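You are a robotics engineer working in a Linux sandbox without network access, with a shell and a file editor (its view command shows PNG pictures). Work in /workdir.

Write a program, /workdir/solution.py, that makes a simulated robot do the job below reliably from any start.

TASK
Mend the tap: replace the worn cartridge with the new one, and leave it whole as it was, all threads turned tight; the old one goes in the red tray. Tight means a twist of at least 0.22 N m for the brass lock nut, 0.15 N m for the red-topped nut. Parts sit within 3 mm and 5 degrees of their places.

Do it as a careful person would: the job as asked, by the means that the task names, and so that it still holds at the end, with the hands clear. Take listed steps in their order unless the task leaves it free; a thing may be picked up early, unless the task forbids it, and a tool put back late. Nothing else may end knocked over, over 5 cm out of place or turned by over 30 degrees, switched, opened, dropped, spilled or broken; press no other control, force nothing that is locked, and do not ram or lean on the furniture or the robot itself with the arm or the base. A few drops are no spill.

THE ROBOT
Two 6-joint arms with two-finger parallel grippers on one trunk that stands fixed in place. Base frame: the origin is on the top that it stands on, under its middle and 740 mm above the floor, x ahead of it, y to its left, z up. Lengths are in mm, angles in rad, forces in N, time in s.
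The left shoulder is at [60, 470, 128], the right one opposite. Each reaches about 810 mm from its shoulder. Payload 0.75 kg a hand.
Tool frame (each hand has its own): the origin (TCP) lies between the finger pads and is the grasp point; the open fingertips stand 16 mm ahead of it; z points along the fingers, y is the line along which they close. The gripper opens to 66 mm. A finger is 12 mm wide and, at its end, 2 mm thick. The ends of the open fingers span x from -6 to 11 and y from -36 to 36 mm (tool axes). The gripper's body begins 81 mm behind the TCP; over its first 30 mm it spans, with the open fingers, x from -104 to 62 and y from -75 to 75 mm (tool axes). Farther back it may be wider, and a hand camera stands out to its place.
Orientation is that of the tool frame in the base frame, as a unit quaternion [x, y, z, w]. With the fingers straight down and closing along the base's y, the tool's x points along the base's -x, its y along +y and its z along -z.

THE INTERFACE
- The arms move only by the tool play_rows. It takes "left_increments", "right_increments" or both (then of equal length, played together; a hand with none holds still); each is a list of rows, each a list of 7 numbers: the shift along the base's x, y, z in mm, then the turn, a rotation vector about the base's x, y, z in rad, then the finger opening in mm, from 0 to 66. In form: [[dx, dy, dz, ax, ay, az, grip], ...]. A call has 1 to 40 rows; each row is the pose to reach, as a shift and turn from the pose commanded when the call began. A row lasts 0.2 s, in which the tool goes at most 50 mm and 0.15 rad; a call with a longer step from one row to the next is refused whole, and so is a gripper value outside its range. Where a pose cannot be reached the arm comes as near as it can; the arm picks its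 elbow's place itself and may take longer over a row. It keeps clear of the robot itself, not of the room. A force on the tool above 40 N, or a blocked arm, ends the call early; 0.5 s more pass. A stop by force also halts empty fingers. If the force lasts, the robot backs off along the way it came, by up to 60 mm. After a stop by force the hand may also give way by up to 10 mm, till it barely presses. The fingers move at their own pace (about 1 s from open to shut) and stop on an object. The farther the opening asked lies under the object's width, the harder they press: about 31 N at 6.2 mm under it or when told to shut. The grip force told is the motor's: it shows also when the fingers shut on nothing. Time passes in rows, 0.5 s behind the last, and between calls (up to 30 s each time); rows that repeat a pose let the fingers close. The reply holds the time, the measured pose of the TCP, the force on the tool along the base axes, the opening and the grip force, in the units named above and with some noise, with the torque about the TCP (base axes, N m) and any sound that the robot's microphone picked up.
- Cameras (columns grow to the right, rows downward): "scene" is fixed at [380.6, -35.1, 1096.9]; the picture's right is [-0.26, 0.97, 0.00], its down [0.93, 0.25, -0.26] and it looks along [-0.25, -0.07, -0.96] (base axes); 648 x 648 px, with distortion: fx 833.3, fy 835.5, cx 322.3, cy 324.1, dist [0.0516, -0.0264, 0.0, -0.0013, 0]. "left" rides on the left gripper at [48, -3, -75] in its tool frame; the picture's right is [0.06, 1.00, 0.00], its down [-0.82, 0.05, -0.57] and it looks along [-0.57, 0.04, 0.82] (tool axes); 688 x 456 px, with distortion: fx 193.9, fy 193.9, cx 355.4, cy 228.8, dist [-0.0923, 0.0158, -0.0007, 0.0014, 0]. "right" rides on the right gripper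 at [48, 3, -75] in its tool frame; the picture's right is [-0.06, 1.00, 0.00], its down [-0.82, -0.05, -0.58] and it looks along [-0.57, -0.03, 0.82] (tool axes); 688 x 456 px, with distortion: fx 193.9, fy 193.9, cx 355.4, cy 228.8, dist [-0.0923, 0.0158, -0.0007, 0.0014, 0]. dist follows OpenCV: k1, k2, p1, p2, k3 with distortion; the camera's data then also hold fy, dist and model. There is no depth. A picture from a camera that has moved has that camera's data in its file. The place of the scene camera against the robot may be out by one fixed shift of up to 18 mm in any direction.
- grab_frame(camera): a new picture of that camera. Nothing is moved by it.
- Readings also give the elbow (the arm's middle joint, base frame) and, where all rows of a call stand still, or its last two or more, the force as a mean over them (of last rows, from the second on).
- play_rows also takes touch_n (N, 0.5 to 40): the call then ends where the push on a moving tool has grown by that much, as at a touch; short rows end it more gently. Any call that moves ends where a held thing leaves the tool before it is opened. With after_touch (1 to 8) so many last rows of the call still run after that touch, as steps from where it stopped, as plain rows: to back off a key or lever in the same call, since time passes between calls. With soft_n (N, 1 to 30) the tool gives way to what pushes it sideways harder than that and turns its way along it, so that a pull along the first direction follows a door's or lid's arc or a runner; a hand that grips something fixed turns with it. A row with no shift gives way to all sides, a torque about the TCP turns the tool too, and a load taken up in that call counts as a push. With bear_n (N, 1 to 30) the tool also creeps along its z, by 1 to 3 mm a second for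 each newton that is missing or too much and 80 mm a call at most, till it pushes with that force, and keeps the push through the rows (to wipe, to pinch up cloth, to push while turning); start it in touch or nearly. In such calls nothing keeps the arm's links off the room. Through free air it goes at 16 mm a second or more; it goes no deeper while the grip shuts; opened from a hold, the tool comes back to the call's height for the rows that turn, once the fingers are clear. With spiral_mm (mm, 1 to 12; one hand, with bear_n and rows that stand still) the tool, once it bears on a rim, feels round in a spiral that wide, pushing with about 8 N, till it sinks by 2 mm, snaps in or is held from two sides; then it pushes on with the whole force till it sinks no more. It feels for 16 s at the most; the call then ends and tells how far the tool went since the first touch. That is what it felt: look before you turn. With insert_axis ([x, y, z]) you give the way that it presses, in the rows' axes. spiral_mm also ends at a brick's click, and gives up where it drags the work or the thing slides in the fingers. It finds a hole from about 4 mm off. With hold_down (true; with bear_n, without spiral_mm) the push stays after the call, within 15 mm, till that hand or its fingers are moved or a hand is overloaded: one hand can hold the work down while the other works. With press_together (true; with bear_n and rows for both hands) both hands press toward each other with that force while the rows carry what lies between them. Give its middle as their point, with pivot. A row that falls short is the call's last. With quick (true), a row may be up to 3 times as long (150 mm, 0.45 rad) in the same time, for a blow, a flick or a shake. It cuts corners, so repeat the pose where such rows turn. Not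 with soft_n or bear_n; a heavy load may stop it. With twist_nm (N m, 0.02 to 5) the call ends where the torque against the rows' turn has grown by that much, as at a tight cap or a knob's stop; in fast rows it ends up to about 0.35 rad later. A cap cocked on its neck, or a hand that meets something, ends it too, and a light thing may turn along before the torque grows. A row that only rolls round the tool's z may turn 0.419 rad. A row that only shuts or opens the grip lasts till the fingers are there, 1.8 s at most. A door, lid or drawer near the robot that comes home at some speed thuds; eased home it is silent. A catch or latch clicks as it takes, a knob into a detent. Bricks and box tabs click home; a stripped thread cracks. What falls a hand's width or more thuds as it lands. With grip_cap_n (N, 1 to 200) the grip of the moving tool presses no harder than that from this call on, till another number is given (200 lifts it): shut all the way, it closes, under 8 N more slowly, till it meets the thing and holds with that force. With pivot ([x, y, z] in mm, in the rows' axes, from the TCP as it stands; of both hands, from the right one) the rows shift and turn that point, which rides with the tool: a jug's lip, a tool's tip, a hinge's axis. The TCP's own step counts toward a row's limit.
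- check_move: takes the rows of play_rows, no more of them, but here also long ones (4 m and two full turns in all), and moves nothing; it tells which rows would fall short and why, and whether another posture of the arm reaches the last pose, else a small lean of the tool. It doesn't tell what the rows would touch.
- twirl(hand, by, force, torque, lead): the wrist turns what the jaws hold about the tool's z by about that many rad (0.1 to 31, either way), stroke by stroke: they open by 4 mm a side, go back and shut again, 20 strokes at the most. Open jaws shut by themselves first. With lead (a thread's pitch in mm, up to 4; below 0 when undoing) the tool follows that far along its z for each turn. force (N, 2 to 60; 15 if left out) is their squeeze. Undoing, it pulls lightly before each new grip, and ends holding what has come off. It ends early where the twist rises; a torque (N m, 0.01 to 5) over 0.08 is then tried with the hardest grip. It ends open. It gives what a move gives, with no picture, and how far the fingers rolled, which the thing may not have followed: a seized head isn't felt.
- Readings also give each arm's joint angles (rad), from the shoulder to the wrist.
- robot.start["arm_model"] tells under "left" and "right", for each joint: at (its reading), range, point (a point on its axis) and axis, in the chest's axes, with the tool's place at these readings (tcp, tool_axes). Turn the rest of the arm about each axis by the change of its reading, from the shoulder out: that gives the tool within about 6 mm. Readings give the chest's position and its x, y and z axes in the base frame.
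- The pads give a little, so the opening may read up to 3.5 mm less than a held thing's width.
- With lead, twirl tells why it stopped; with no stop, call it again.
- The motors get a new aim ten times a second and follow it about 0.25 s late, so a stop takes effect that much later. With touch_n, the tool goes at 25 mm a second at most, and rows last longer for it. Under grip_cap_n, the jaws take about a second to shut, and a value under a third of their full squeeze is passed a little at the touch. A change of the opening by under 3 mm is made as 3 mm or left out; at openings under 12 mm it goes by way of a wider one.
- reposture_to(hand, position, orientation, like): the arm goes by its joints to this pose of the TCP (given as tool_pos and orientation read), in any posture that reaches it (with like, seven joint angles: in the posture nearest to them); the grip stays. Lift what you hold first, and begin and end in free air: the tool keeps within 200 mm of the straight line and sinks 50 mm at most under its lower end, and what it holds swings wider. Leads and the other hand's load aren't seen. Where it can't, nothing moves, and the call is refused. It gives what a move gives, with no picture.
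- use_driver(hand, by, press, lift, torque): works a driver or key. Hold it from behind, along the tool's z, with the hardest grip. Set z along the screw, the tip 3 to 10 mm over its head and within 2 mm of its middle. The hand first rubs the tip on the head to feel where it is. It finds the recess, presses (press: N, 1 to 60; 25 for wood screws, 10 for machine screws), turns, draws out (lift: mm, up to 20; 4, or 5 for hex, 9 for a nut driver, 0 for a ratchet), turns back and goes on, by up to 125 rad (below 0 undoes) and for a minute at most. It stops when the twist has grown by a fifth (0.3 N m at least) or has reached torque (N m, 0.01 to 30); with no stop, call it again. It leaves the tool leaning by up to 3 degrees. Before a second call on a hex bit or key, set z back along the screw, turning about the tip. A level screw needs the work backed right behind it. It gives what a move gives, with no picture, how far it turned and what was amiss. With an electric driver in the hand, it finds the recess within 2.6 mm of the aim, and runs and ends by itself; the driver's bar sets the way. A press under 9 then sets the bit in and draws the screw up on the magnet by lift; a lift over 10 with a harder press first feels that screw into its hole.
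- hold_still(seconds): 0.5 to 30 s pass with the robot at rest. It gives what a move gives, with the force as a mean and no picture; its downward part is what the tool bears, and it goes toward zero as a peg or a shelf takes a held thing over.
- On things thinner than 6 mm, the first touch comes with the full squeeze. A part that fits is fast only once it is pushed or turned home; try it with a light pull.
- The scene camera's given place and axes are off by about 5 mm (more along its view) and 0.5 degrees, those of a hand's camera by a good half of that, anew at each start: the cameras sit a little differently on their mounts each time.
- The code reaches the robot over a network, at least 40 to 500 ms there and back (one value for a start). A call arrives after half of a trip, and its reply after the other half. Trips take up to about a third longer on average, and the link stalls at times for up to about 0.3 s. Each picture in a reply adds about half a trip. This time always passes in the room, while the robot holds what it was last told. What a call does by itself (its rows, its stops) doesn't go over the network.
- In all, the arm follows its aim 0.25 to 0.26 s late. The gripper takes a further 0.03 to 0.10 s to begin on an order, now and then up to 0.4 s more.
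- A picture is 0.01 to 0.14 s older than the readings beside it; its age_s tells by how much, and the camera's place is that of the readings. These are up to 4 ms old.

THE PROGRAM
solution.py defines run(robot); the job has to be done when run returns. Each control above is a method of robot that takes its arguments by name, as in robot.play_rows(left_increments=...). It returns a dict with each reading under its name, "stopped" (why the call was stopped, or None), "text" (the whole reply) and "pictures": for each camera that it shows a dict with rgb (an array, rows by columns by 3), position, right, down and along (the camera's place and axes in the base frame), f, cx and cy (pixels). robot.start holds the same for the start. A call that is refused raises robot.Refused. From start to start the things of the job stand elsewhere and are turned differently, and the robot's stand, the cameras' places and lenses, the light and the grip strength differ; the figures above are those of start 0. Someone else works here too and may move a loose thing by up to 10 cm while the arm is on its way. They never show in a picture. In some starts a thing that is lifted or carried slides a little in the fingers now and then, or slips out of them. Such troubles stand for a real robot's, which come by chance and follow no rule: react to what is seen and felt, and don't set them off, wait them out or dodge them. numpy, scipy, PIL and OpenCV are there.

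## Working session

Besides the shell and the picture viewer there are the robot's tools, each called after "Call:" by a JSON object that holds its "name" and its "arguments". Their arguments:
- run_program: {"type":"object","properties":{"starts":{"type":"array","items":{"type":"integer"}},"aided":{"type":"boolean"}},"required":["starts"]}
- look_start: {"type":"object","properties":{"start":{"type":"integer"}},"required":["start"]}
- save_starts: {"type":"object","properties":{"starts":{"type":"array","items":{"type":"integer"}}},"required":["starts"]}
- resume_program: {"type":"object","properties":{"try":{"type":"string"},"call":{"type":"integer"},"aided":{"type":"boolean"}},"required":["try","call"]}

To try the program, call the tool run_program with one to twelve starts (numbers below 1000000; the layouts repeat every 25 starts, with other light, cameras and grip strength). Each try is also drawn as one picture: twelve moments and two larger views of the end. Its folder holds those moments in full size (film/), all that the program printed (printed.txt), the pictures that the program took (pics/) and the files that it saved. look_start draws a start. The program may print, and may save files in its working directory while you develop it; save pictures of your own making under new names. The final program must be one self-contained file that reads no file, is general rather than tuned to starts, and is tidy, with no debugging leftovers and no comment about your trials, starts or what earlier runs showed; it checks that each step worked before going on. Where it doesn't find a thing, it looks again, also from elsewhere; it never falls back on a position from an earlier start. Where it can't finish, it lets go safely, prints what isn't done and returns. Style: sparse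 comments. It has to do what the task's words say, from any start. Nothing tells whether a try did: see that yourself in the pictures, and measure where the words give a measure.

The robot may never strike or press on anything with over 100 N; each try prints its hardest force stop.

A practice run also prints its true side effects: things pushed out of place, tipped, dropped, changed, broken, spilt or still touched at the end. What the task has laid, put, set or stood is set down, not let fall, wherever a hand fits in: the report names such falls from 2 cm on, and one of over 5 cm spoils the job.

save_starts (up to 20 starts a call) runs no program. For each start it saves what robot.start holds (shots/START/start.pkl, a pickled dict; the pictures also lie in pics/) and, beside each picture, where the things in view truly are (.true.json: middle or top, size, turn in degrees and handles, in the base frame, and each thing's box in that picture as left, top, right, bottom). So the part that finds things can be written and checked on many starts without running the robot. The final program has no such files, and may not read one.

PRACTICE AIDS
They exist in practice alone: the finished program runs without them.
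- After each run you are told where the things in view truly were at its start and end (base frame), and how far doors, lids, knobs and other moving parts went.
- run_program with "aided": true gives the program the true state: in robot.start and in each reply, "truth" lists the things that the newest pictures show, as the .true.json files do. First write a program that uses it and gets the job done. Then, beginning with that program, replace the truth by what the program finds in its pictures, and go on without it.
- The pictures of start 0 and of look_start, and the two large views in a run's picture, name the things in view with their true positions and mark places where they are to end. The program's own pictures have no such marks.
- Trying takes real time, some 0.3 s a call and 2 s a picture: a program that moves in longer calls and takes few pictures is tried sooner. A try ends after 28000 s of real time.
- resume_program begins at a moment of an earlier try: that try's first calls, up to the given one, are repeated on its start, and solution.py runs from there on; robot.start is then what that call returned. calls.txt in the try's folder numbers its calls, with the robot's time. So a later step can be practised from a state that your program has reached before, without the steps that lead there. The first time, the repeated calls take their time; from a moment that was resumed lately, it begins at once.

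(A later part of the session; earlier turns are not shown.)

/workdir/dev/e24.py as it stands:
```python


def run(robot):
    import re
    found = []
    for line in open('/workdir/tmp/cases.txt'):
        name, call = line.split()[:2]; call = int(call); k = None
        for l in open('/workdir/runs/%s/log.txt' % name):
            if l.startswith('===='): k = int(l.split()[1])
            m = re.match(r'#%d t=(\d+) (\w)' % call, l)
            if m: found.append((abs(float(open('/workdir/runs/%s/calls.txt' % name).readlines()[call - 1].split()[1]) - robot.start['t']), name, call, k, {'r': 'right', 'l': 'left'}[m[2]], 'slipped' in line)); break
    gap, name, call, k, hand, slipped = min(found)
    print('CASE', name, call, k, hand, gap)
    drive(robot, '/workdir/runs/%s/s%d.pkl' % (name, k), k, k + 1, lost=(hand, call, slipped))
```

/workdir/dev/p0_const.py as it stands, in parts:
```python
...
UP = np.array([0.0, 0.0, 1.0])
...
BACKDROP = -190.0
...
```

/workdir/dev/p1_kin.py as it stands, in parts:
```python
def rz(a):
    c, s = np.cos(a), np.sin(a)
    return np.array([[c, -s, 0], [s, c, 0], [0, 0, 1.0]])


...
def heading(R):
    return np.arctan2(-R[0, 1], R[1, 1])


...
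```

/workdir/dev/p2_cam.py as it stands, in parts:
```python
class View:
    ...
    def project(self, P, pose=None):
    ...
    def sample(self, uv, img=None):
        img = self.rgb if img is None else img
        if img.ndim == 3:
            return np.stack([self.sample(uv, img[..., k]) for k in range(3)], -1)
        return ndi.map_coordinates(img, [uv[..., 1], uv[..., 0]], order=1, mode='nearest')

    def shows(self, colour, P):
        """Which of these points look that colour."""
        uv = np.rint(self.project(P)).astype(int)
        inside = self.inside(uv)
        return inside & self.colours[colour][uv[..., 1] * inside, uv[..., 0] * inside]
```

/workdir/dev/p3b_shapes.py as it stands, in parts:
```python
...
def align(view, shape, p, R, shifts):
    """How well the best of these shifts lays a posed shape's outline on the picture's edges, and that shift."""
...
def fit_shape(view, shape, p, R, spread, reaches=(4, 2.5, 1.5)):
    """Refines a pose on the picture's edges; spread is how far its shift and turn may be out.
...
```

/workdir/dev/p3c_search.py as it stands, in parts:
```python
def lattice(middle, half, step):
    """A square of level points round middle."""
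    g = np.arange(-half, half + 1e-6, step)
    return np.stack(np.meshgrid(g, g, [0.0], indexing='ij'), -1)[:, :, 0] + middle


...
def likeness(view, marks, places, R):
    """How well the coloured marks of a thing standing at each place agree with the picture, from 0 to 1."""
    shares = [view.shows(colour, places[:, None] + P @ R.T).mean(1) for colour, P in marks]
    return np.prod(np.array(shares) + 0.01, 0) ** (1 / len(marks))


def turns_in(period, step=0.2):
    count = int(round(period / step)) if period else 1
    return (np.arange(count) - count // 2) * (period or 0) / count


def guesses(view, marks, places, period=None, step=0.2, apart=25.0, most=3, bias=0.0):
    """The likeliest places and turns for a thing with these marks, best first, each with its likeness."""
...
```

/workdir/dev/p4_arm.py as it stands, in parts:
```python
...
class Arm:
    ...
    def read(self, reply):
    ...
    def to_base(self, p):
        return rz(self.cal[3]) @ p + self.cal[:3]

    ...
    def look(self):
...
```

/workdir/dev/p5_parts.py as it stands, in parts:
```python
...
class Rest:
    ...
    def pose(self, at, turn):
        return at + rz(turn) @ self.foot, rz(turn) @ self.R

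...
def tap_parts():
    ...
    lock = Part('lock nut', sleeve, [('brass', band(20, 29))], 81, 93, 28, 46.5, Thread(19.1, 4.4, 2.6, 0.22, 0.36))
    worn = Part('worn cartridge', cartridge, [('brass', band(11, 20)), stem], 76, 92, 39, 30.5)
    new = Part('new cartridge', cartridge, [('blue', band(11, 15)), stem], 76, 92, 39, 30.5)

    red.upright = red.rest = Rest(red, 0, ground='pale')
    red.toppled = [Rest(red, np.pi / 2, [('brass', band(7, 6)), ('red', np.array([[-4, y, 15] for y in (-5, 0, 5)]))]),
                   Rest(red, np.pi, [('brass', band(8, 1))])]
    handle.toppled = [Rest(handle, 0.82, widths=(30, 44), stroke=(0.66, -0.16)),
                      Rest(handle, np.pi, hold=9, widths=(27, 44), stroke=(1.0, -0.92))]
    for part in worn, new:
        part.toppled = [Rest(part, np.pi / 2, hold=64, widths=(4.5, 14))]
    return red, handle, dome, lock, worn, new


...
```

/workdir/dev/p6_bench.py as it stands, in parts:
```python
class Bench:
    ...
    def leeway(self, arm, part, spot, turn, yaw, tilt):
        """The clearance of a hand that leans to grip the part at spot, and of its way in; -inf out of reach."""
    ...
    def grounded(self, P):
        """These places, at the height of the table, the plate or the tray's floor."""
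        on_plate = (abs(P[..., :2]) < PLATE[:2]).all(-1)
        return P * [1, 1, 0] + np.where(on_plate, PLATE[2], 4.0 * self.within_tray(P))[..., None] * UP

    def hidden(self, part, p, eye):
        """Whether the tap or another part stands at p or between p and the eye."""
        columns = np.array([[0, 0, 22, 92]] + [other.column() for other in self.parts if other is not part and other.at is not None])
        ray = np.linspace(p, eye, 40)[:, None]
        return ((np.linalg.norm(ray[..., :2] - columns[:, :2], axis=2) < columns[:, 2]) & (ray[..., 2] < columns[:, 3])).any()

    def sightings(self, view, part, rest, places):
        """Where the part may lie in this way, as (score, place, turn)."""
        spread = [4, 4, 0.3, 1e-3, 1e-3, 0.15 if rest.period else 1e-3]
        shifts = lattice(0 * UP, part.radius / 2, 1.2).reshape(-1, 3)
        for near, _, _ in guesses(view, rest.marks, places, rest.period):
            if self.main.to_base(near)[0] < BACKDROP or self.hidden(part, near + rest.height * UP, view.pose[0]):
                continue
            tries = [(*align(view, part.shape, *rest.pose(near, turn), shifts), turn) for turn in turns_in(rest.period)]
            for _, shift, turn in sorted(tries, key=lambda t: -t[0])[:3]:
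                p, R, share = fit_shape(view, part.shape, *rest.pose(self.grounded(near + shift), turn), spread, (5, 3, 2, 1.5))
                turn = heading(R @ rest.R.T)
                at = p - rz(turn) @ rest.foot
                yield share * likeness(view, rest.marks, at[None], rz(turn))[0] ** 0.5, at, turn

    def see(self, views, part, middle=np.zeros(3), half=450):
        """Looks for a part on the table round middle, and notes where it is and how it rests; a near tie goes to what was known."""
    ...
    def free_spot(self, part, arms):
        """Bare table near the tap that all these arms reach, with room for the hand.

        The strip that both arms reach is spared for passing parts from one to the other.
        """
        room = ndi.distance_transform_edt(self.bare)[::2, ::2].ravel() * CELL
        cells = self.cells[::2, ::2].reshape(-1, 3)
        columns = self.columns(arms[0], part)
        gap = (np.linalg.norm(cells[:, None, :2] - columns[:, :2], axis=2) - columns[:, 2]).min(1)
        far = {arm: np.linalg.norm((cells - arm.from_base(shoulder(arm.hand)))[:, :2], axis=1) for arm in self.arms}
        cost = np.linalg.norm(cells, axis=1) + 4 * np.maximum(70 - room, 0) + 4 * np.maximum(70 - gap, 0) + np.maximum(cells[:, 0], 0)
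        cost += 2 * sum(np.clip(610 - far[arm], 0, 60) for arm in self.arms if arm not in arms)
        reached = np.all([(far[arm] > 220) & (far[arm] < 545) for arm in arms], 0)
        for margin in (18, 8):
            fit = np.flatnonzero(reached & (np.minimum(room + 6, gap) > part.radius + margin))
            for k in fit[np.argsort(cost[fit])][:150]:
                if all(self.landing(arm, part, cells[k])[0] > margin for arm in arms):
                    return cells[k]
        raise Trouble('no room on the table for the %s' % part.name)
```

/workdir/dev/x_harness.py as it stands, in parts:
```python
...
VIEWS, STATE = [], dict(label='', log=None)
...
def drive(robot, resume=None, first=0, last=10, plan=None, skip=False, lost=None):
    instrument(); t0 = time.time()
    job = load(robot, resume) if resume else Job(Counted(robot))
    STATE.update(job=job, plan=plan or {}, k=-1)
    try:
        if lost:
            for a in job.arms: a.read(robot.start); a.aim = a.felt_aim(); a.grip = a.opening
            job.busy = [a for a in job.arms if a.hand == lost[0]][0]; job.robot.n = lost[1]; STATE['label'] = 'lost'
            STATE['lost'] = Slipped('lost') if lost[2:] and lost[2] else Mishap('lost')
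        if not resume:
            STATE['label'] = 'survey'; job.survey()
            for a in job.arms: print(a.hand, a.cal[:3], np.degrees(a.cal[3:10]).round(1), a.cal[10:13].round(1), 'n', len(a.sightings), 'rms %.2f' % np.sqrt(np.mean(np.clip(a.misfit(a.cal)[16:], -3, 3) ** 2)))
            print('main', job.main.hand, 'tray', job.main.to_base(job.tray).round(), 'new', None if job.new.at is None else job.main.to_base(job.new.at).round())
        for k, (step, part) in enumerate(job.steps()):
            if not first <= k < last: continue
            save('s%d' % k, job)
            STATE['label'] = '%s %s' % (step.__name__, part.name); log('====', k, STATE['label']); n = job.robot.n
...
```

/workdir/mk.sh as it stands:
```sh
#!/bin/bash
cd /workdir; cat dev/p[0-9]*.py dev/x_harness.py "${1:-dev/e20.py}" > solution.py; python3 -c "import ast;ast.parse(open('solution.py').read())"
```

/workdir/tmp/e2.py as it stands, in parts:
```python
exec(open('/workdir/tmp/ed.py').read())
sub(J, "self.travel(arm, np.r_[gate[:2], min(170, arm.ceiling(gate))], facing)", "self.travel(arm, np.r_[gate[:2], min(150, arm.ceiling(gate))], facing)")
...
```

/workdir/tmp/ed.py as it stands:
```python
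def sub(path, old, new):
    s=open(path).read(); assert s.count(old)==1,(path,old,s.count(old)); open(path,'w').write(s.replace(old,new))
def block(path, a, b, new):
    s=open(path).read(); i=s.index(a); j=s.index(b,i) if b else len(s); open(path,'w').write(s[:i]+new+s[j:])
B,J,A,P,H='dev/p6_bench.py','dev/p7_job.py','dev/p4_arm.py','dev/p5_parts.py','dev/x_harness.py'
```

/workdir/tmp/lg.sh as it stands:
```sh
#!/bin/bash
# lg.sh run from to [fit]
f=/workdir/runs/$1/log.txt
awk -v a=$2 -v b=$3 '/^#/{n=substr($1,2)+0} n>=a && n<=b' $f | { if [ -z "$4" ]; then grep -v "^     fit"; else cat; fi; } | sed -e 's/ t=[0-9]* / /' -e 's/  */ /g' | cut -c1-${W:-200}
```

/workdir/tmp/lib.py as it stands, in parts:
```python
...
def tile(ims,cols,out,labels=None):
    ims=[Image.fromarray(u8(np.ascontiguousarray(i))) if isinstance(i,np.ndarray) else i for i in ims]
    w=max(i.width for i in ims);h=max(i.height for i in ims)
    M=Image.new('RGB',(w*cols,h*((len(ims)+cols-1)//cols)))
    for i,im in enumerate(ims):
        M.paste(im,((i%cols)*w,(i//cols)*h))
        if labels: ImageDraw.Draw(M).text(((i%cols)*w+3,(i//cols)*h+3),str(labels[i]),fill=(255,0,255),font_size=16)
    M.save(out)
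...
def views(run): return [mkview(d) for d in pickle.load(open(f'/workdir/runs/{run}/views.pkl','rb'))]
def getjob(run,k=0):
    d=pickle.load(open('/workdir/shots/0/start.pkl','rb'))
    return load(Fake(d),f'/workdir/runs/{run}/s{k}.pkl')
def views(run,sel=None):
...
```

```bash
cd /workdir; python3 - <<'E'
exec(open('/workdir/tmp/ed.py').read())
sub(H,"            STATE['lost'] =","            job.busy.look()\n            STATE['lost'] =")
E
./mk.sh dev/e24.py; W=135 tmp/lg.sh 041_start220 117 262 | grep -E "see|grip|LOOK|set_down<.*slack|slack|stopped" | cut -c1-135; echo; W=135 tmp/lg.sh 039_start210 466 610 | grep -E "see |grip|slack|stopped|tray|cocked"
```

```text
#118 l slack<release<recover p=[131.5 117.8 202.2] tilt=[ 0.3 -0.3] yaw=0.71 open=0.0 gf=24 F=[ 2.2 -4.3 0.1] Mz=0.03 dev=[ 0 -1 -3 -1 
#123 LOOK strip cross handle look_from<recover<carry_out [('new cartr', [196.0, -89.0, 44.0], -78.0, 0), ('cross han', [212.0, 205.0, 1
#126 LOOK strip cross handle look_from<recover<carry_out [('new cartr', [196.0, -89.0, 44.0], -78.0, 0), ('cross han', [212.0, 205.0, 1
 see cross handle 0.65 [ 98. 154.8 0. ] tilt 3.14 turn -0.61
#129 LOOK strip cross handle close_in<pick<fetch [('new cartr', [196.0, -89.0, 44.0], -78.0, 0), ('cross han', [212.0, 205.0, 14.0], -3
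 see cross handle 0.67 [ 98.4 154.7 0.1] tilt 3.14 turn -0.62
#137 l fingers<grip<pick p=[ 98.1 152.7 28.4] tilt=[-0.1 0.2] yaw=-1.39 open=33.2 gf=33 F=[ 1.6 -0.8 3.2] Mz=-0.05 dev=[ 3 7 4 -1 -2 -5
#146 l slack<set_down<set_aside p=[132.4 99. 28.4] tilt=[-0. -0.1] yaw=-0.24 open=33.2 gf=33 F=[-1.4 3.2 -0.9] Mz=-0.02 dev=[ 0 -2 -1 -
#147 l slack<release<set_down p=[132.3 99.1 28.3] tilt=[-0. -0.1] yaw=-0.24 open=33.2 gf=33 F=[-1. 2.2 -0.9] Mz=-0.04 dev=[ 0 -2 -2 0 1
#150 LOOK strip cross handle set_down<set_aside<fetch [('new cartr', [196.0, -89.0, 44.0], -78.0, 0), ('cross han', [245.0, 150.0, 14.0
 see cross handle 0.68 [130.5 98.8 0. ] tilt 3.14 turn 0.54
#155 LOOK strip cross handle close_in<pick<fetch [('new cartr', [196.0, -89.0, 44.0], -78.0, 0), ('cross han', [245.0, 150.0, 14.0], 31
 see cross handle 0.67 [131.9 96.5 0.1] tilt 3.14 turn 0.54
#159 l slack<release<recover p=[134.3 105.7 38.4] tilt=[-11.5 -46.9] yaw=1.33 open=57.2 gf=0 F=[-0.9 -1.3 -1.5] Mz=0.15 dev=[ 0 -4 0 0 
#165 LOOK strip cross handle look_from<recover<carry_out [('new cartr', [196.0, -89.0, 44.0], -78.0, 0), ('cross han', [245.0, 150.0, 1
#168 LOOK strip cross handle look_from<recover<carry_out [('new cartr', [196.0, -89.0, 44.0], -78.0, 0), ('cross han', [245.0, 150.0, 1
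 see cross handle 0.75 [130.4 98. 0. ] tilt 3.14 turn 0.54
#171 LOOK strip cross handle close_in<pick<fetch [('new cartr', [196.0, -89.0, 44.0], -78.0, 0), ('cross han', [245.0, 150.0, 14.0], 31
 see cross handle 0.76 [130.7 98.9 0. ] tilt 3.14 turn 0.54
#177 l fingers<grip<pick p=[133.1 97.9 27.6] tilt=[-0.2 0.2] yaw=-0.24 open=33.2 gf=33 F=[-0.5 -1.4 3.9] Mz=0.07 dev=[-5 1 11 -1 -5 -3]
#181 LOOK strip cross handle look_from<set_aside<fetch [('new cartr', [196.0, -89.0, 44.0], -78.0, 0), ('cross han', [277.0, 144.0, 158
#188 l slack<set_down<set_aside p=[132.7 99.8 27.7] tilt=[-0.4 0.5] yaw=-0.24 open=33.2 gf=32 F=[-3.7 3.3 -3.2] Mz=0.02 dev=[-1 -2 0 -1
#189 l slack<release<set_down p=[132.6 99.8 27.7] tilt=[-0.4 0.5] yaw=-0.24 open=33.2 gf=33 F=[-0.2 -0.4 -1.7] Mz=0.05 dev=[ 0 -2 -1 0 
#192 LOOK strip cross handle set_down<set_aside<fetch [('new cartr', [196.0, -89.0, 44.0], -78.0, 0), ('cross han', [244.0, 151.0, 14.0
 see cross handle 0.77 [130.2 99.9 0. ] tilt 3.14 turn 0.55
#194 LOOK strip cross handle close_in<pick<fetch [('new cartr', [196.0, -89.0, 44.0], -78.0, 0), ('cross han', [244.0, 151.0, 14.0], 31
 see cross handle 0.69 [130.2 100. 0. ] tilt 3.14 turn 0.55
#202 l fingers<grip<pick p=[131.6 99.1 28.6] tilt=[-0. 0.1] yaw=-0.24 open=33.2 gf=33 F=[-0.1 -1.3 4.8] Mz=-0.11 dev=[-7 7 5 2 -1 -4] 
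#206 LOOK strip cross handle look_from<set_aside<fetch [('new cartr', [196.0, -89.0, 44.0], -78.0, 0), ('cross han', [276.0, 144.0, 160
#214 l slack<set_down<set_aside p=[133.2 98.2 28.2] tilt=[ 0.3 -0.3] yaw=-0.24 open=33.2 gf=33 F=[ 2.1 -1.3 1.6] Mz=-0.02 dev=[ 0 -3 0 
#215 l slack<release<set_down p=[133.2 98.1 28.3] tilt=[ 0.3 -0.4] yaw=-0.24 open=33.2 gf=33 F=[ 0.9 -2.2 0.9] Mz=-0.02 dev=[ 1 -2 -2 -
#218 LOOK strip cross handle set_down<set_aside<fetch [('new cartr', [196.0, -89.0, 44.0], -78.0, 0), ('cross han', [246.0, 149.0, 14.0
 see cross handle 0.79 [131.6 98. 0. ] tilt 3.14 turn 0.54
#220 LOOK strip cross handle close_in<pick<fetch [('new cartr', [196.0, -89.0, 44.0], -78.0, 0), ('cross han', [246.0, 149.0, 14.0], 31
 see cross handle 0.77 [131.5 98.3 0. ] tilt 3.14 turn 0.54
#229 l fingers<grip<pick p=[133.1 97.3 28.2] tilt=[-0. -0.] yaw=-0.25 open=33.2 gf=33 F=[-0.2 -1.4 3.6] Mz=0.00 dev=[-7 6 6 0 1 -6] 
#231 l slack<release<recover p=[134.8 96.5 152.3] tilt=[ 0.1 -0.4] yaw=-0.25 open=0.0 gf=26 F=[ 0.5 -1.7 -0.5] Mz=-0.07 dev=[ 0 -2 -1 5
#235 LOOK strip cross handle look_from<recover<carry_out [('new cartr', [196.0, -89.0, 44.0], -78.0, 0), ('cross han', [211.0, 112.0, 1
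#238 LOOK strip cross handle look_from<recover<carry_out [('new cartr', [196.0, -89.0, 44.0], -78.0, 0), ('cross han', [211.0, 112.0, 1
 see cross handle 0.72 [96.9 64.1 -0. ] tilt 0.82 turn 1.21
#243 LOOK strip cross handle close_in<pick<fetch [('new cartr', [196.0, -89.0, 44.0], -78.0, 0), ('cross han', [211.0, 112.0, 18.0], 15
 see cross handle 0.83 [97.6 62.8 0. ] tilt 0.82 turn 1.23
#251 l fingers<grip<pick p=[99.6 70.3 24.3] tilt=[-12. -32.9] yaw=1.22 open=33.2 gf=33 F=[1.3 0.3 3. ] Mz=-0.21 dev=[ 4 3 4 -2 2 0] 
#253 l slack<release<recover p=[113.5 108.9 77.8] tilt=[-11.7 -32.9] yaw=1.23 open=0.0 gf=26 F=[-3.4 3. -1.7] Mz=0.05 dev=[ 0 -2 -1 2 -
#258 LOOK strip cross handle look_from<recover<carry_out [('new cartr', [196.0, -89.0, 44.0], -78.0, 0), ('cross han', [207.0, 103.0, 1
#261 LOOK strip cross handle look_from<recover<carry_out [('new cartr', [196.0, -89.0, 44.0], -78.0, 0), ('cross han', [207.0, 103.0, 1
 see cross handle 0.85 [92.3 52.7 -0. ] tilt 0.00 turn 1.96

#467 l slack<save_caught<recover p=[-11.4 103.5 220.5] tilt=[-0. -0.2] yaw=-0.01 open=0.0 gf=26 F=[-0.7 -0.9 -0.2] Mz=0.01 dev=[ 0 -1 -
#469 l slack<release<recover p=[-11.3 103.5 220.6] tilt=[-0. -0.2] yaw=-0.01 open=0.0 gf=26 F=[ 0.4 -0.7 -0.1] Mz=0.00 dev=[ 0 -2 -1 0 
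 cocked worn cartridge [ 0.1 -0.9 81.9] [-0.03 0.27 0.96] 0.25
 see worn cartridge 0.85 [-22.6 162.1 -0. ] tilt 1.57 turn 2.14
 see worn cartridge 0.42
 see worn cartridge 0.42
#481 l slack<release<recover p=[-46.7 199.7 122.3] tilt=[-0.1 0.4] yaw=-1.02 open=27.0 gf=0 F=[ 0.8 -0.2 -0.8] Mz=-0.05 dev=[ 0 -3 -1 -
 cocked worn cartridge [-1.4 1.1 81.9] [-0.24 0.12 0.96] 0.24
 see worn cartridge 0.83 [-22.7 162.7 -0. ] tilt 1.57 turn 2.14
 see worn cartridge 0.42
 see worn cartridge 0.59 [-17.1 154.2 -0.1] tilt 1.57 turn -0.97
 see worn cartridge 0.42
 see worn cartridge 0.42
#501 l slack<release<recover p=[ -3.5 137.8 91.1] tilt=[ 10.6 -14.9] yaw=-0.97 open=27.0 gf=0 F=[-1.1 -2. -0.6] Mz=0.10 dev=[ 1 -3 -1 -
 cocked worn cartridge [-0.1 -0.7 82.7] [0.03 0.26 0.96] 0.25
 see worn cartridge 0.84 [-22.8 162.2 -0.1] tilt 1.57 turn 2.14
 see worn cartridge 0.76 [-22.9 162.6 -0. ] tilt 1.57 turn 2.14
#522 l fingers<grip<pick p=[-43.8 196.1 23.5] tilt=[-10.3 15.5] yaw=-1.00 open=6.8 gf=34 F=[-0.4 -1.5 4.2] Mz=0.03 dev=[-1 7 2 -4 5 5] 
#540 l slack<set_down<set_aside p=[-116.9 280.5 17.6] tilt=[-16.8 -8.5] yaw=0.48 open=6.8 gf=33 F=[ 1.5 2.9 -0.9] Mz=-0.01 dev=[-3 -1 -
#541 l slack<release<set_down p=[-118.2 279.7 18.2] tilt=[-17.2 -8.7] yaw=0.48 open=6.8 gf=33 F=[-1.5 1.7 1.8] Mz=-0.01 dev=[ 0 -3 0 -1
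 see worn cartridge 0.97 [-79.7 299.4 -0. ] tilt 1.57 turn 3.63
 see worn cartridge 0.94 [-78.7 300. -0.1] tilt 1.57 turn -2.65
#559 l fingers<grip<pick p=[-125.1 276. 20.8] tilt=[31. 16.6] yaw=-2.65 open=6.8 gf=33 F=[0. 1.3 2.6] Mz=-0.01 dev=[-5 3 5 -1 2 -1] 
#573 l slack<set_down<set_aside p=[-79.6 178.6 71.7] tilt=[ 36.6 -21.1] yaw=-0.52 open=6.8 gf=33 F=[ 0.3 -0.5 0.6] Mz=0.04 dev=[ 1 -1 -
#574 l slack<release<set_down p=[-79.6 178.6 71.8] tilt=[ 36.7 -21. ] yaw=-0.51 open=6.8 gf=32 F=[-1.1 -1.1 0.1] Mz=0.08 dev=[ 0 -3 0 -
 see worn cartridge 0.74 [-80.6 178.5 -0. ] tilt 0.00 turn -0.51
 see worn cartridge 0.88 [-80.6 178.5 0. ] tilt 0.00 turn -0.51
#587 l fingers<grip<pick p=[-81.7 179.3 38.4] tilt=[-0.1 -0.1] yaw=0.49 open=30.5 gf=32 F=[ 0.5 -0.2 4.2] Mz=-0.01 dev=[ 3 10 1 -3 4 8]
 tray 330
 tray 757.08 [ 60. 195. 4.] 0.31
#603 l slack<set_down<scrap p=[ 60.8 192.9 42.1] tilt=[ 0.3 -0.5] yaw=-0.51 open=30.5 gf=32 F=[0.5 1.2 0.8] Mz=-0.11 dev=[ 0 -2 -1 -1 1
#604 l slack<release<set_down p=[ 60.9 192.9 42.2] tilt=[ 0.4 -0.4] yaw=-0.51 open=30.5 gf=33 F=[ 0.4 0.1 -0.2] Mz=-0.08 dev=[-1 -2 0 3
 see worn cartridge 0.84 [ 62.1 192.7 4. ] tilt 0.00 turn -1.51
```

```bash
cd /workdir; grep -n "LOOK" runs/039_start210/log.txt | cut -c1-90 | head -12; cat tmp/sh.py; python3 - <<'E'
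exec(open('/workdir/tmp/lib.py').read())
V=views('039_start210',lambda d:'close_in' in d['label'])
tile([v.rgb for v in V[:4]],2,'/workdir/tmp/a.png',[v.call for v in V[:4]])
E
```

```text
9:#474 LOOK scrap worn cartridge look_from<recover<carry_out [('new cartr', [149.0, -196.0
141:#477 LOOK scrap worn cartridge look_from<recover<carry_out [('new cartr', [149.0, -196
154:#480 LOOK scrap worn cartridge close_in<pick<fetch [('new cartr', [149.0, -196.0, 44.0
180:#485 LOOK scrap worn cartridge look_from<recover<carry_out [('new cartr', [149.0, -196
312:#488 LOOK scrap worn cartridge look_from<recover<carry_out [('new cartr', [149.0, -196
328:#493 LOOK scrap worn cartridge close_in<pick<fetch [('new cartr', [149.0, -196.0, 44.0
357:#500 LOOK scrap worn cartridge close_in<pick<fetch [('new cartr', [149.0, -196.0, 44.0
382:#506 LOOK scrap worn cartridge look_from<recover<carry_out [('new cartr', [149.0, -196
514:#509 LOOK scrap worn cartridge look_from<recover<carry_out [('new cartr', [149.0, -196
529:#514 LOOK scrap worn cartridge close_in<pick<fetch [('new cartr', [149.0, -196.0, 44.0
552:#528 LOOK scrap worn cartridge look_from<set_aside<fetch [('new cartr', [149.0, -196.0
580:#546 LOOK scrap worn cartridge set_down<set_aside<fetch [('new cartr', [149.0, -196.0,
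# sh.py run:call[:x,y,z[:half]] ... -> zoomed hand views
exec(open('/workdir/tmp/lib.py').read())
ims=[];lab=[]
for a in sys.argv[1:]:
    f=a.split(':'); run=f[0] if '_' in f[0] else '037_start'+f[0]; call=int(f[1])
    v=views(run,lambda d:d['call']>=call and d['call']<call+25)[0]
    if len(f)>2:
        P=np.array([float(x) for x in f[2].split(',')]); h=float(f[3]) if len(f)>3 else 60
        u=v.project(P[None])[0]; ims.append(zoom(v,(u[0]-h,u[1]-h*.75,u[0]+h,u[1]+h*.75),210/h))
    else: ims.append(zoom(v,(40,0,648,456),420/608))
    lab.append('%s #%d'%(run[-3:],v.call))
tile(ims,3,'/workdir/tmp/a.png',lab)
```

View /workdir/tmp/a.png

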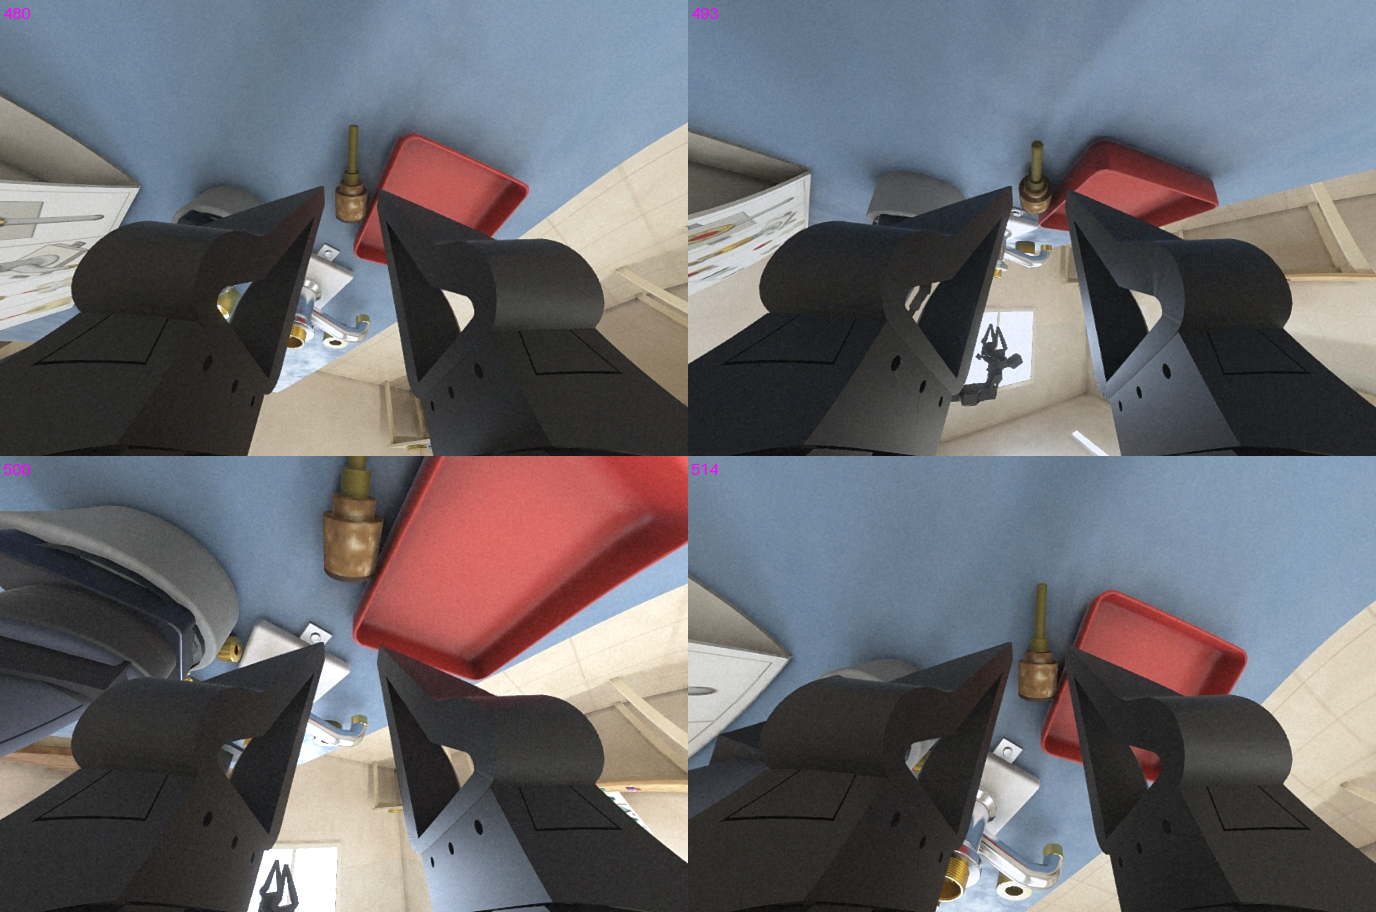

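```bash
cd /workdir; W=150 tmp/lg.sh 039_start210 480 480 fit; W=150 tmp/lg.sh 039_start210 493 493 fit; python3 - <<'E'
exec(open('/workdir/tmp/lib.py').read())
V=views('039_start210',lambda d:'close_in' in d['label'])
j=getjob('037_start210',4); part=j.worn; rest=part.toppled[0]
for v in V[:4]:
    at=np.array([-22.7,162.4,0]); R=rz(2.14)
    print(v.call,[(c,v.shows(c,at+P@R.T).mean().round(2)) for c,P in rest.marks], j.hidden(part,at+16*UP,v.pose[0]), guesses(v,rest.marks,j.grounded(lattice(at,20,1.5)),rest.period))
    print(v.sample(v.project(at+rest.marks[1][1]@R.T)).round())
E
```

```text
#480 LOOK scrap worn cartridge close_in<pick<fetch [('new cartr', [149.0, -196.0, 44.0], 1.0, 0), ('cross han', [4.0, -92.0, 18.0], -96.0, 47), ('bras
 fit sightings<see<close_in from [-39. 173.4 0. ] to [-37.5 173.1 0. ] [-0. 0. -0.] 0.22
 fit sightings<see<close_in from [-14.3 150.9 0. ] to [-13.6 148.4 0. ] [ 0. -0. -0.] 0.30
 fit sightings<see<close_in from [-31.5 170.1 15.9] to [-28.4 169.8 15.9] [ 38.5 83.9 -38.5] 0.29
 fit sightings<see<close_in from [-12.7 142.1 15.9] to [-12.5 141.6 15.9] [-71.4 67.9 71.4] 0.30
 fit sightings<see<close_in from [-27.3 171.2 15.9] to [-28.7 170.9 15.9] [ 43.5 82.2 -43.5] 0.42
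 fit sightings<see<close_in from [-15.8 150.8 15.9] to [-16.5 147.5 15.9] [-87.3 55.6 87.3] 0.30
 fit sightings<see<close_in from [-17.3 152.9 15.9] to [-14. 149.5 16. ] [-96.6 46.4 96.6] 0.30
 fit sightings<see<close_in from [-42.8 177.3 15.9] to [-42. 177.4 15.9] [-9.2 89.7 9.2] 0.31
 see worn cartridge 0.42
 fit sightings<see<close_in from [-38.4 172.7 0. ] to [-37.4 173.2 0. ] [-0. 0. 0.] 0.22
 fit sightings<see<close_in from [-21.3 161. 0. ] to [-21.5 160.6 0. ] [ 0. -0. -0.] 0.33
 fit sightings<see<close_in from [-30.4 170.3 15.9] to [-28.3 169.8 15.9] [ 38.5 83.9 -38.5] 0.31
 fit sightings<see<close_in from [-12.7 141.2 15.9] to [-10.5 142. 15.9] [-72.7 67. 72.7] 0.27
 fit sightings<see<close_in from [-27.3 171.5 15.9] to [-28.7 170.9 15.9] [ 43.5 82.2 -43.5] 0.42
 fit sightings<see<close_in from [-46.2 176.9 15.9] to [-43.3 176.9 15.9] [-9.3 89.7 9.3] 0.30
 fit sightings<see<close_in from [-18.3 154.9 15.9] to [-17. 153.7 15.9] [-96.9 46.2 96.9] 0.22
 fit sightings<see<close_in from [-19.2 152.9 15.9] to [-16.5 147.9 15.9] [-87.4 55.5 87.4] 0.31
 fit sightings<see<close_in from [-48.9 183.5 15.9] to [-49.1 181.3 15.9] [-92.8 50.3 92.8] 0.19
 fit sightings<see<close_in from [-70. 209.9 15.9] to [-69.1 211.1 15.9] [ 37.3 84.3 -37.3] 0.26
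 fit sightings<see<close_in from [-51. 182.7 15.9] to [-50.6 182.1 15.9] [-88.3 54.6 88.3] 0.14
 see worn cartridge 0.42
#493 LOOK scrap worn cartridge close_in<pick<fetch [('new cartr', [149.0, -196.0, 44.0], 1.0, 0), ('cross han', [4.0, -92.0, 18.0], -96.0, 47), ('bras
 fit sightings<see<close_in from [-30.7 179.2 0. ] to [-28.3 174.7 0. ] [ 0. 0. -0.] 0.27
 fit sightings<see<close_in from [-18.2 154.1 0. ] to [-19.6 155.3 0. ] [ 0. -0. -0.] 0.40
 fit sightings<see<close_in from [-16.6 172.7 15.9] to [-16.6 172.9 15.9] [ 64.1 72.4 -64.1] 0.50
 fit sightings<see<close_in from [ -9.5 171.8 15.9] to [-12.4 175. 15.8] [ 52. 78.7 -52. ] 0.39
 fit sightings<see<close_in from [ -8.9 172.3 15.9] to [ -9.2 171.4 15.9] [ 80.7 61.1 -80.7] 0.43
 fit sightings<see<close_in from [-13.8 145.3 15.9] to [-13.2 145.5 15.9] [-88.3 54.6 88.3] 0.37
 fit sightings<see<close_in from [ -9.3 154.5 15.9] to [ -9.6 155.4 15.9] [-96.3 46.8 96.3] 0.35
 fit sightings<see<close_in from [-23.4 187.8 15.9] to [-20.7 189.7 15.9] [ 89.4 53.6 -89.4] 0.23
 see worn cartridge 0.42
 fit sightings<see<close_in from [-32.2 182.8 0. ] to [-31.8 181.8 0. ] [-0. 0. -0.] 0.25
 fit sightings<see<close_in from [-63.5 205.1 0. ] to [-63. 203.6 -0. ] [ 0. -0. 0.] 0.20
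 fit sightings<see<close_in from [-19.4 156.4 0. ] to [-19.7 155.5 0. ] [ 0. -0. -0.] 0.41
 fit sightings<see<close_in from [-25.4 167.7 15.9] to [-27.8 170. 15.8] [ 43.6 82.2 -43.5] 0.77
 fit sightings<see<close_in from [ -8.6 166.8 15.9] to [ -8. 163.5 15.9] [ 61.9 73.7 -61.9] 0.40
 fit sightings<see<close_in from [-10.8 170.6 15.9] to [-13. 172.6 15.8] [ 70.5 68.5 -70.5] 0.43
 fit sightings<see<close_in from [-14. 146.9 15.9] to [-13.2 145.7 15.9] [-88.4 54.6 88.4] 0.37
 fit sightings<see<close_in from [-12. 147.7 15.9] to [-12. 146.9 15.9] [-96.5 46.6 96.5] 0.38
 fit sightings<see<close_in from [-38.6 168.5 15.9] to [-39. 170.6 15.9] [-6.8 89.8 6.8] 0.36
 fit sightings<see<close_in from [-35.8 174.1 15.9] to [-35.9 177.1 15.9] [-71.7 67.7 71.7] 0.23
 fit sightings<see<close_in from [-56.9 194.3 15.9] to [-55.1 194.2 15.9] [-0.4 90. 0.4] 0.27
 fit sightings<see<close_in from [-39.7 204.9 15.9] to [-40.2 205.9 15.9] [ 55. 77.3 -55. ] 0.38
 see worn cartridge 0.59 [-17.1 154.2 -0.1] tilt 1.57 turn -0.97
480 [('brass', np.float64(1.0)), ('brass', np.float64(1.0)), ('ground', np.float64(0.83))] False [(array([-12.73, 153.43,   0.  ]), np.float64(2.2238012285159607), np.float64(0.9814211875816363)), (array([-29.27, 173.22,   0.  ]), np.float64(-1.1358059730656065), np.float64(0.8295799555225291))]
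[[ 95.  85.  48.]
 [ 62.  55.  23.]
 [ 99.  89.  48.]
 [103.  91.  50.]
 [102.  92.  47.]]
493 [('brass', np.float64(0.83)), ('brass', np.float64(1.0)), ('ground', np.float64(0.67))] False [(array([ -9.08, 147.4 ,   0.  ]), np.float64(2.2215923346218958), np.float64(0.8837698408243971)), (array([-28.64, 163.4 ,   0.  ]), np.float64(2.026833970057931), np.float64(0.8650570386465254))]
[[107. 101.  71.]
 [107. 102.  70.]
 [109. 103.  68.]
 [113. 107.  69.]
 [115. 104.  68.]]
500 [('brass', np.float64(0.92)), ('brass', np.float64(0.4)), ('ground', np.float64(0.42))] False [(array([-10.89, 148.69,   0.  ]), np.float64(2.1978005064233948), np.float64(0.7859019748390946)), (array([-28.52, 174.79,   0.  ]), np.float64(-1.465302561246602), np.float64(0.7765240906434627)), (array([-37.55, 155.15,   0.  ]), np.float64(0.13096152890070006), np.float64(0.6183549871369242))]
[[112. 101.  57.]
 [108.  97.  52.]
 [111.  99.  52.]
 [113. 103.  57.]
 [ 85.  82.  65.]]
514 [('brass', np.float64(0.92)), ('brass', np.float64(1.0)), ('ground', np.float64(0.75))] False [(array([-14.2 , 156.63,   0.  ]), np.float64(2.229517367063724), np.float64(0.9510733328801158)), (array([-35.42, 179.68,   0.  ]), np.float64(-1.1048339445933304), np.float64(0.7312191633168111))]
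[[ 93.  86.  46.]
 [101.  91.  45.]
 [102.  90.  49.]
 [ 99.  89.  45.]
 [100.  89.  49.]]
```

```bash
cd /workdir; python3 - <<'E'
exec(open('/workdir/tmp/ed.py').read())
sub(B,'lattice(0 * UP, part.radius / 2, 1.2)','lattice(0 * UP, min(rest.radius / 2, 18), 1.2)')
sub(P,'stroke=(1.0, -0.92)','stroke=(0.78, -1.0)')
sub(B,'''        reached = np.all(''','''        cost += 200 * sum(np.linalg.norm(cells - at, axis=1) < 50 for at, _ in part.missed)
        reached = np.all(''')
E
python3 - <<'E'
exec(open('/workdir/tmp/lib.py').read())
import time
def log(*a): print(*a)
V=views('039_start210',lambda d:'close_in' in d['label'])
j=getjob('037_start210',4); part=j.worn
for v in V[:4]:
    part.at,part.rest,part.turn=np.array([-22.7,162.4,0]),part.toppled[0],2.14
    t=time.time(); j.see([v],part,part.at,20); print(time.time()-t)
E
timeout 550 python3 tmp/r3.py 2>&1 | tail -20; ./mk.sh dev/e24.py
```

```text
   see worn cartridge 0.88 [-22.6 162.   -0. ] tilt 1.57 turn 2.14
0.339505672454834
   see worn cartridge 0.42
0.3245408535003662
   see worn cartridge 0.42
0.4644496440887451
   see worn cartridge 0.75 [-22.9 162.7  -0. ] tilt 1.57 turn 2.14
0.34294676780700684
(1, 0) n 49 seen 45 right 45 true score q [0.46 0.75 0.8 ] other q [0.45 0.63 0.69] ratio [0.9  0.87 0.82 0.82 0.81 0.81]
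(1, 1) n 10 seen 9 right 9 true score q [0.46 0.62 0.73] other q [0.24 0.34 0.35] ratio [0.51 0.47 0.43 0.42 0.41 0.39]
(1, 2) n 17 seen 16 right 16 true score q [0.52 0.64 0.69] other q [0.46 0.51 0.58] ratio [0.91 0.8  0.79 0.79 0.76 0.76]
(2, 0) n 20 seen 20 right 20 true score q [0.74 0.82 0.87] other q [0.41 0.55 0.62] ratio [0.69 0.66 0.62 0.59 0.59 0.56]
(2, 1) n 20 seen 17 right 17 true score q [0.36 0.62 0.7 ] other q [0.26 0.32 0.42] ratio [0.76 0.7  0.56 0.51 0.5  0.48]
(2, 2) n 28 seen 27 right 27 true score q [0.56 0.6  0.64] other q [0.44 0.51 0.54] ratio [0.92 0.91 0.89 0.85 0.84 0.83]
(3, 0) n 20 seen 16 right 16 true score q [0.35 0.73 0.81] other q [0.32 0.45 0.51] ratio [0.64 0.56 0.54 0.52 0.52 0.5 ]
(3, 1) n 13 seen 13 right 13 true score q [0.55 0.72 0.81] other q [0.24 0.29 0.36] ratio [0.56 0.56 0.5  0.47 0.41 0.37]
(3, 2) n 5 seen 5 right 5 true score q [0.53 0.57 0.64] other q [0.43 0.48 0.48] ratio [0.91 0.88 0.75 0.59 0.51]
(4, 0) n 18 seen 16 right 16 true score q [0.59 0.81 0.87] other q [0.38 0.66 0.7 ] ratio [0.83 0.79 0.76 0.75 0.73 0.72]
(4, 1) n 7 seen 7 right 7 true score q [0.73 0.86 0.94] other q [0.29 0.35 0.37] ratio [0.45 0.43 0.35 0.34 0.32 0.31]
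(5, 0) n 46 seen 43 right 43 true score q [0.6  0.68 0.84] other q [0.33 0.49 0.58] ratio [0.77 0.72 0.63 0.63 0.62 0.62]
(5, 1) n 42 seen 42 right 42 true score q [0.61 0.77 0.81] other q [0.11 0.38 0.4 ] ratio [0.55 0.54 0.52 0.51 0.51 0.48]
80.55604910850525
```

```bash
cd /workdir; python3 - <<'E'
exec(open('/workdir/tmp/ed.py').read())
sub(B,'lattice(0 * UP, min(rest.radius / 2, 18), 1.2)','lattice(0 * UP, part.radius / 2, 1.2)')
sub(B,'''        for near, _, _ in guesses(view, rest.marks, places, rest.period):
''','''        known = [part.at] if rest is part.rest and part.at is not None and not part.on_tap else []
        for near in known + [guess[0] for guess in guesses(view, rest.marks, places, rest.period)]:
''')
E
python3 - <<'E'
exec(open('/workdir/tmp/lib.py').read())
import time
def log(*a): print(*a)
V=views('039_start210',lambda d:'close_in' in d['label'])
j=getjob('037_start210',4); part=j.worn
for v in V[:4]:
    part.at,part.rest,part.turn,part.on_tap=np.array([-22.7,162.4,0]),part.toppled[0],2.14,False
    t=time.time(); j.see([v],part,part.at,20); print(time.time()-t)
E
./mk.sh dev/e24.py
```

```text
   see worn cartridge 0.42
0.26383233070373535
   see worn cartridge 0.42
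0.2583587169647217
   see worn cartridge 0.42
0.3181462287902832
   see worn cartridge 0.76 [-23.  162.6  -0. ] tilt 1.57 turn 2.14
0.26596903800964355
```

Call:
{"name": "resume_program", "arguments": {"try": "037_start201", "call": 345, "aided": true}}

```text
start 201: the program ran to its end; ended at 714 s after 53 calls; force stops 0; side effects: none; picture: runs/044_start201/film.png
truly, at the start (base frame, mm): new cartridge middle [146.0, -302.0, 44.0], turned -72.0 degrees; cross handle middle [115.0, 0.0, 138.0], turned 90.0 degrees; gold dome cover middle [115.0, 0.0, 99.0], turned 90.0 degrees; red-topped nut top [-135.0, 0.0, 0.0], turned 90.0 degrees; scrap tray top [173.0, 219.0, 4.0], turned 88.0 degrees; red tray middle [173.0, 219.0, 15.0], turned 88.0 degrees
truly, at the end (base frame, mm): new cartridge middle [146.0, -302.0, 44.0], turned -72.0 degrees; cross handle middle [54.0, -140.0, 14.0], turned 134.0 degrees; brass lock nut middle [143.0, -180.0, 15.0], turned -79.0 degrees; gold dome cover middle [243.0, -119.0, 20.0], turned -82.0 degrees; red-topped nut top [-135.0, 0.0, 0.0], turned 90.0 degrees; worn cartridge middle [173.0, 217.0, 48.0], turned 93.0 degrees; scrap tray top [173.0, 219.0, 4.0], turned 88.0 degrees; red tray middle [173.0, 219.0, 15.0], turned 88.0 degrees; tap leaflet middle [-192.0, 54.0, 133.0], turned 87.0 degrees
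CASE 037_start201 345 4 left 0.0
lost
4 scrap worn cartridge   from call 346  t=714 real=67 at=[ 56.2 218.4   4.1] axis=[0. 0.]
end at call 398
```

Call:
{"name": "resume_program", "arguments": {"try": "037_start220", "call": 117, "aided": true}}

```text
start 220: the program ran to its end; ended at 286 s after 49 calls; force stops 0; side effects: tap head is still touched; picture: runs/045_start220/film.png
truly, at the start (base frame, mm): new cartridge middle [196.0, -89.0, 44.0], turned -78.0 degrees; cross handle middle [115.0, 50.0, 138.0], turned 90.0 degrees; gold dome cover middle [115.0, 50.0, 99.0], turned 90.0 degrees; scrap tray top [123.0, 288.0, 4.0], turned 106.0 degrees; red tray middle [123.0, 288.0, 15.0], turned 106.0 degrees
truly, at the end (base frame, mm): new cartridge middle [196.0, -89.0, 44.0], turned -78.0 degrees; cross handle middle [255.0, 196.0, 183.0], turned 7.0 degrees; brass lock nut middle [115.0, 50.0, 95.0], turned 90.0 degrees; gold dome cover middle [115.0, 50.0, 99.0], turned 90.0 degrees; red-topped nut top [-135.0, 50.0, 0.0], turned 90.0 degrees; worn cartridge middle [115.0, 50.0, 120.0], turned 90.0 degrees; scrap tray top [120.0, 294.0, 4.0], turned 107.0 degrees; red tray middle [120.0, 294.0, 15.0], turned 107.0 degrees
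CASE 037_start220 117 1 left 0.0
lost
FAILED at call 166 Trouble('no room on the table for the cross handle')
```

Call:
{"name": "resume_program", "arguments": {"try": "037_start224", "call": 581, "aided": true}}

```text
start 224: the program ran to its end; ended at 1146 s after 101 calls; force stops 0; side effects: tap top on the floor; picture: runs/046_start224/film.png
truly, at the start (base frame, mm): new cartridge middle [279.0, -139.0, 44.0], turned 99.0 degrees; cross handle middle [115.0, -100.0, 138.0], turned 90.0 degrees; gold dome cover middle [115.0, -100.0, 99.0], turned 90.0 degrees; worn cartridge middle [115.0, -100.0, 120.0], turned 90.0 degrees; scrap tray top [132.0, 154.0, 4.0], turned 56.0 degrees
truly, at the end (base frame, mm): new cartridge middle [116.0, -100.0, 120.0], turned 103.0 degrees; cross handle middle [116.0, -100.0, 138.0], turned -89.0 degrees; gold dome cover middle [115.0, -100.0, 99.0], turned 89.0 degrees; worn cartridge middle [101.0, 145.0, 48.0], turned 91.0 degrees; scrap tray top [132.0, 154.0, 4.0], turned 56.0 degrees; red tray middle [132.0, 154.0, 15.0], turned 56.0 degrees; tap leaflet middle [-228.0, -27.0, 133.0], turned 72.0 degrees
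CASE 037_start224 581 8 right 0.0
lost
  #593 move<travel<close_in  ['right hand out of reach, approached as far as the arm can: row 6 (row 6: the arm would mee']
  #594 move<travel<close_in  ['right hand out of reach, approached as far as the arm can: row 1 (row 1: the arm would mee']
8 fit cross handle       from call 582  t=1146 real=165 at=[  0.7   0.1 124.1] axis=[ 0.2 -0.2]
end at call 682
```

Call:
{"name": "resume_program", "arguments": {"try": "037_start211", "call": 443, "aided": true}}

```text
start 211: the program ran to its end; ended at 865 s after 52 calls; force stops 0; side effects: none; picture: runs/047_start211/film.png
truly, at the start (base frame, mm): new cartridge middle [99.0, -284.0, 44.0], turned 157.0 degrees; cross handle middle [115.0, 0.0, 138.0], turned 90.0 degrees; gold dome cover middle [115.0, 0.0, 99.0], turned 90.0 degrees; red-topped nut top [-135.0, 0.0, 0.0], turned 90.0 degrees; worn cartridge middle [115.0, 0.0, 120.0], turned 90.0 degrees; scrap tray top [118.0, 247.0, 4.0], turned 93.0 degrees; red tray middle [118.0, 247.0, 15.0], turned 93.0 degrees
truly, at the end (base frame, mm): new cartridge middle [115.0, 0.0, 120.0], turned 161.0 degrees; cross handle middle [175.0, -140.0, 14.0], turned 135.0 degrees; brass lock nut middle [245.0, -208.0, 15.0], turned 153.0 degrees; gold dome cover middle [54.0, -140.0, 20.0], turned 108.0 degrees; red-topped nut top [-135.0, 0.0, 0.0], turned 90.0 degrees; worn cartridge middle [114.0, 250.0, 48.0], turned 91.0 degrees; scrap tray top [118.0, 249.0, 4.0], turned 92.0 degrees; red tray middle [118.0, 249.0, 15.0], turned 92.0 degrees; tap leaflet middle [-219.0, -110.0, 133.0], turned 103.0 degrees
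CASE 037_start211 443 5 right 0.0
lost
5 fit new cartridge      from call 444  t=865 real=46 at=[-0.1 -0.3 76.4] axis=[0. 0.]
end at call 495
```

```bash
cd /workdir; python3 - <<'E'
exec(open('/workdir/tmp/ed.py').read())
block(B,'        known = [part.at] if rest','    def see(self','''        starts = [(part.at, part.turn)] if rest is part.rest and part.at is not None and not part.on_tap else []
        for near, _, _ in guesses(view, rest.marks, places, rest.period):
            if self.main.to_base(near)[0] > BACKDROP and not self.hidden(part, near + rest.height * UP, view.pose[0]):
                tries = [(*align(view, part.shape, *rest.pose(near, turn), shifts), turn) for turn in turns_in(rest.period)]
                starts += [(near + shift, turn) for _, shift, turn in sorted(tries, key=lambda t: -t[0])[:3]]
        for near, turn in starts:
            p, R, share = fit_shape(view, part.shape, *rest.pose(self.grounded(near), turn), spread, (5, 3, 2, 1.5))
            turn = heading(R @ rest.R.T)
            at = p - rz(turn) @ rest.foot
            yield share * likeness(view, rest.marks, at[None], rz(turn))[0] ** 0.5, at, turn

''')
E
python3 - <<'E'
exec(open('/workdir/tmp/lib.py').read())
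import time
def log(*a): print(*a)
V=views('039_start210',lambda d:'close_in' in d['label'])
j=getjob('037_start210',4); part=j.worn
for v in V[:4]:
    part.at,part.rest,part.turn,part.on_tap=np.array([-22.7,162.4,0]),part.toppled[0],2.14,False
    t=time.time(); j.see([v],part,part.at,20); print(time.time()-t)
j=getjob('037_start220',1); part=j.handle; arm=j.arms[1]
part.rest,part.lean,part.swing,part.on_tap,part.at=part.toppled[0],-1.0,0.0,False,np.array([130,99,0.])
arm.holds=part
for spot in ([130,99,0],[100,160,0],[-100,110,0],[-100,200,0],[-150,150,0],[150,50,0]):
    spot=np.array(spot,float)
    Y=np.arange(-11,12,2)/4
    print(spot,'\n',np.array([j.leeway(arm,part,spot,y,y,-1.0) for y in Y]).round(),'\n',np.array([j.leeway(arm,part,spot,y,y,0.66) for y in Y]).round())
print(j.tray, arm.cal[:4], j.bare.sum())
E
```

```text
   see worn cartridge 0.88 [-22.6 162.   -0. ] tilt 1.57 turn 2.14
0.1972978115081787
   see worn cartridge 0.82 [-21.8 160.9   0. ] tilt 1.57 turn 2.14
0.1877894401550293
   see worn cartridge 0.42
0.2490394115447998
   see worn cartridge 0.76 [-23.  162.6  -0. ] tilt 1.57 turn 2.14
0.20273590087890625
[130.  99.   0.] 
 [ 28.   5.   9.  -1.   7.   4. -24. -24. -inf -inf -inf -inf] 
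 [-13. -16. -inf -inf -inf -inf  28.  13.  13. -inf -inf -inf]
[100. 160.   0.] 
 [ -8.  -8.  -8. -inf -inf  -8.  -8. -22. -inf -inf -inf -inf] 
 [ -8. -28.  -2. -inf -inf  -8.  -8.  -8.  -8. -inf -inf -inf]
[-100.  110.    0.] 
 [ -8.  -8. -inf  -8.  -9. -inf -inf -inf -inf -inf -inf -inf] 
 [-12. -inf -inf -inf -28. -12. -12. -12. -inf -inf -inf -inf]
[-100.  200.    0.] 
 [ -2. -41. -inf -inf  -4. -inf -inf -inf -inf -inf -inf -inf] 
 [ 13.  10.  -5.  -8.  -8.  -8.  -3. -10. -inf -inf -inf -inf]
[-150.  150.    0.] 
 [  5. -22. -inf  25. -inf -inf -inf -inf -inf -inf -inf -inf] 
 [ 11. -inf -inf -34.  -7.   3.  -8.  -8. -inf -inf -inf -inf]
[150.  50.   0.] 
 [ 23.  33.  27. -inf  -1. -19. -27. -inf -inf -inf -inf -inf] 
 [-28. -12. -inf -inf -inf -inf  20.  34.  32. -inf -inf -inf]
[ 11.67 244.17   4.  ] [120.09  47.56  -1.29  -0.01] 14323
```

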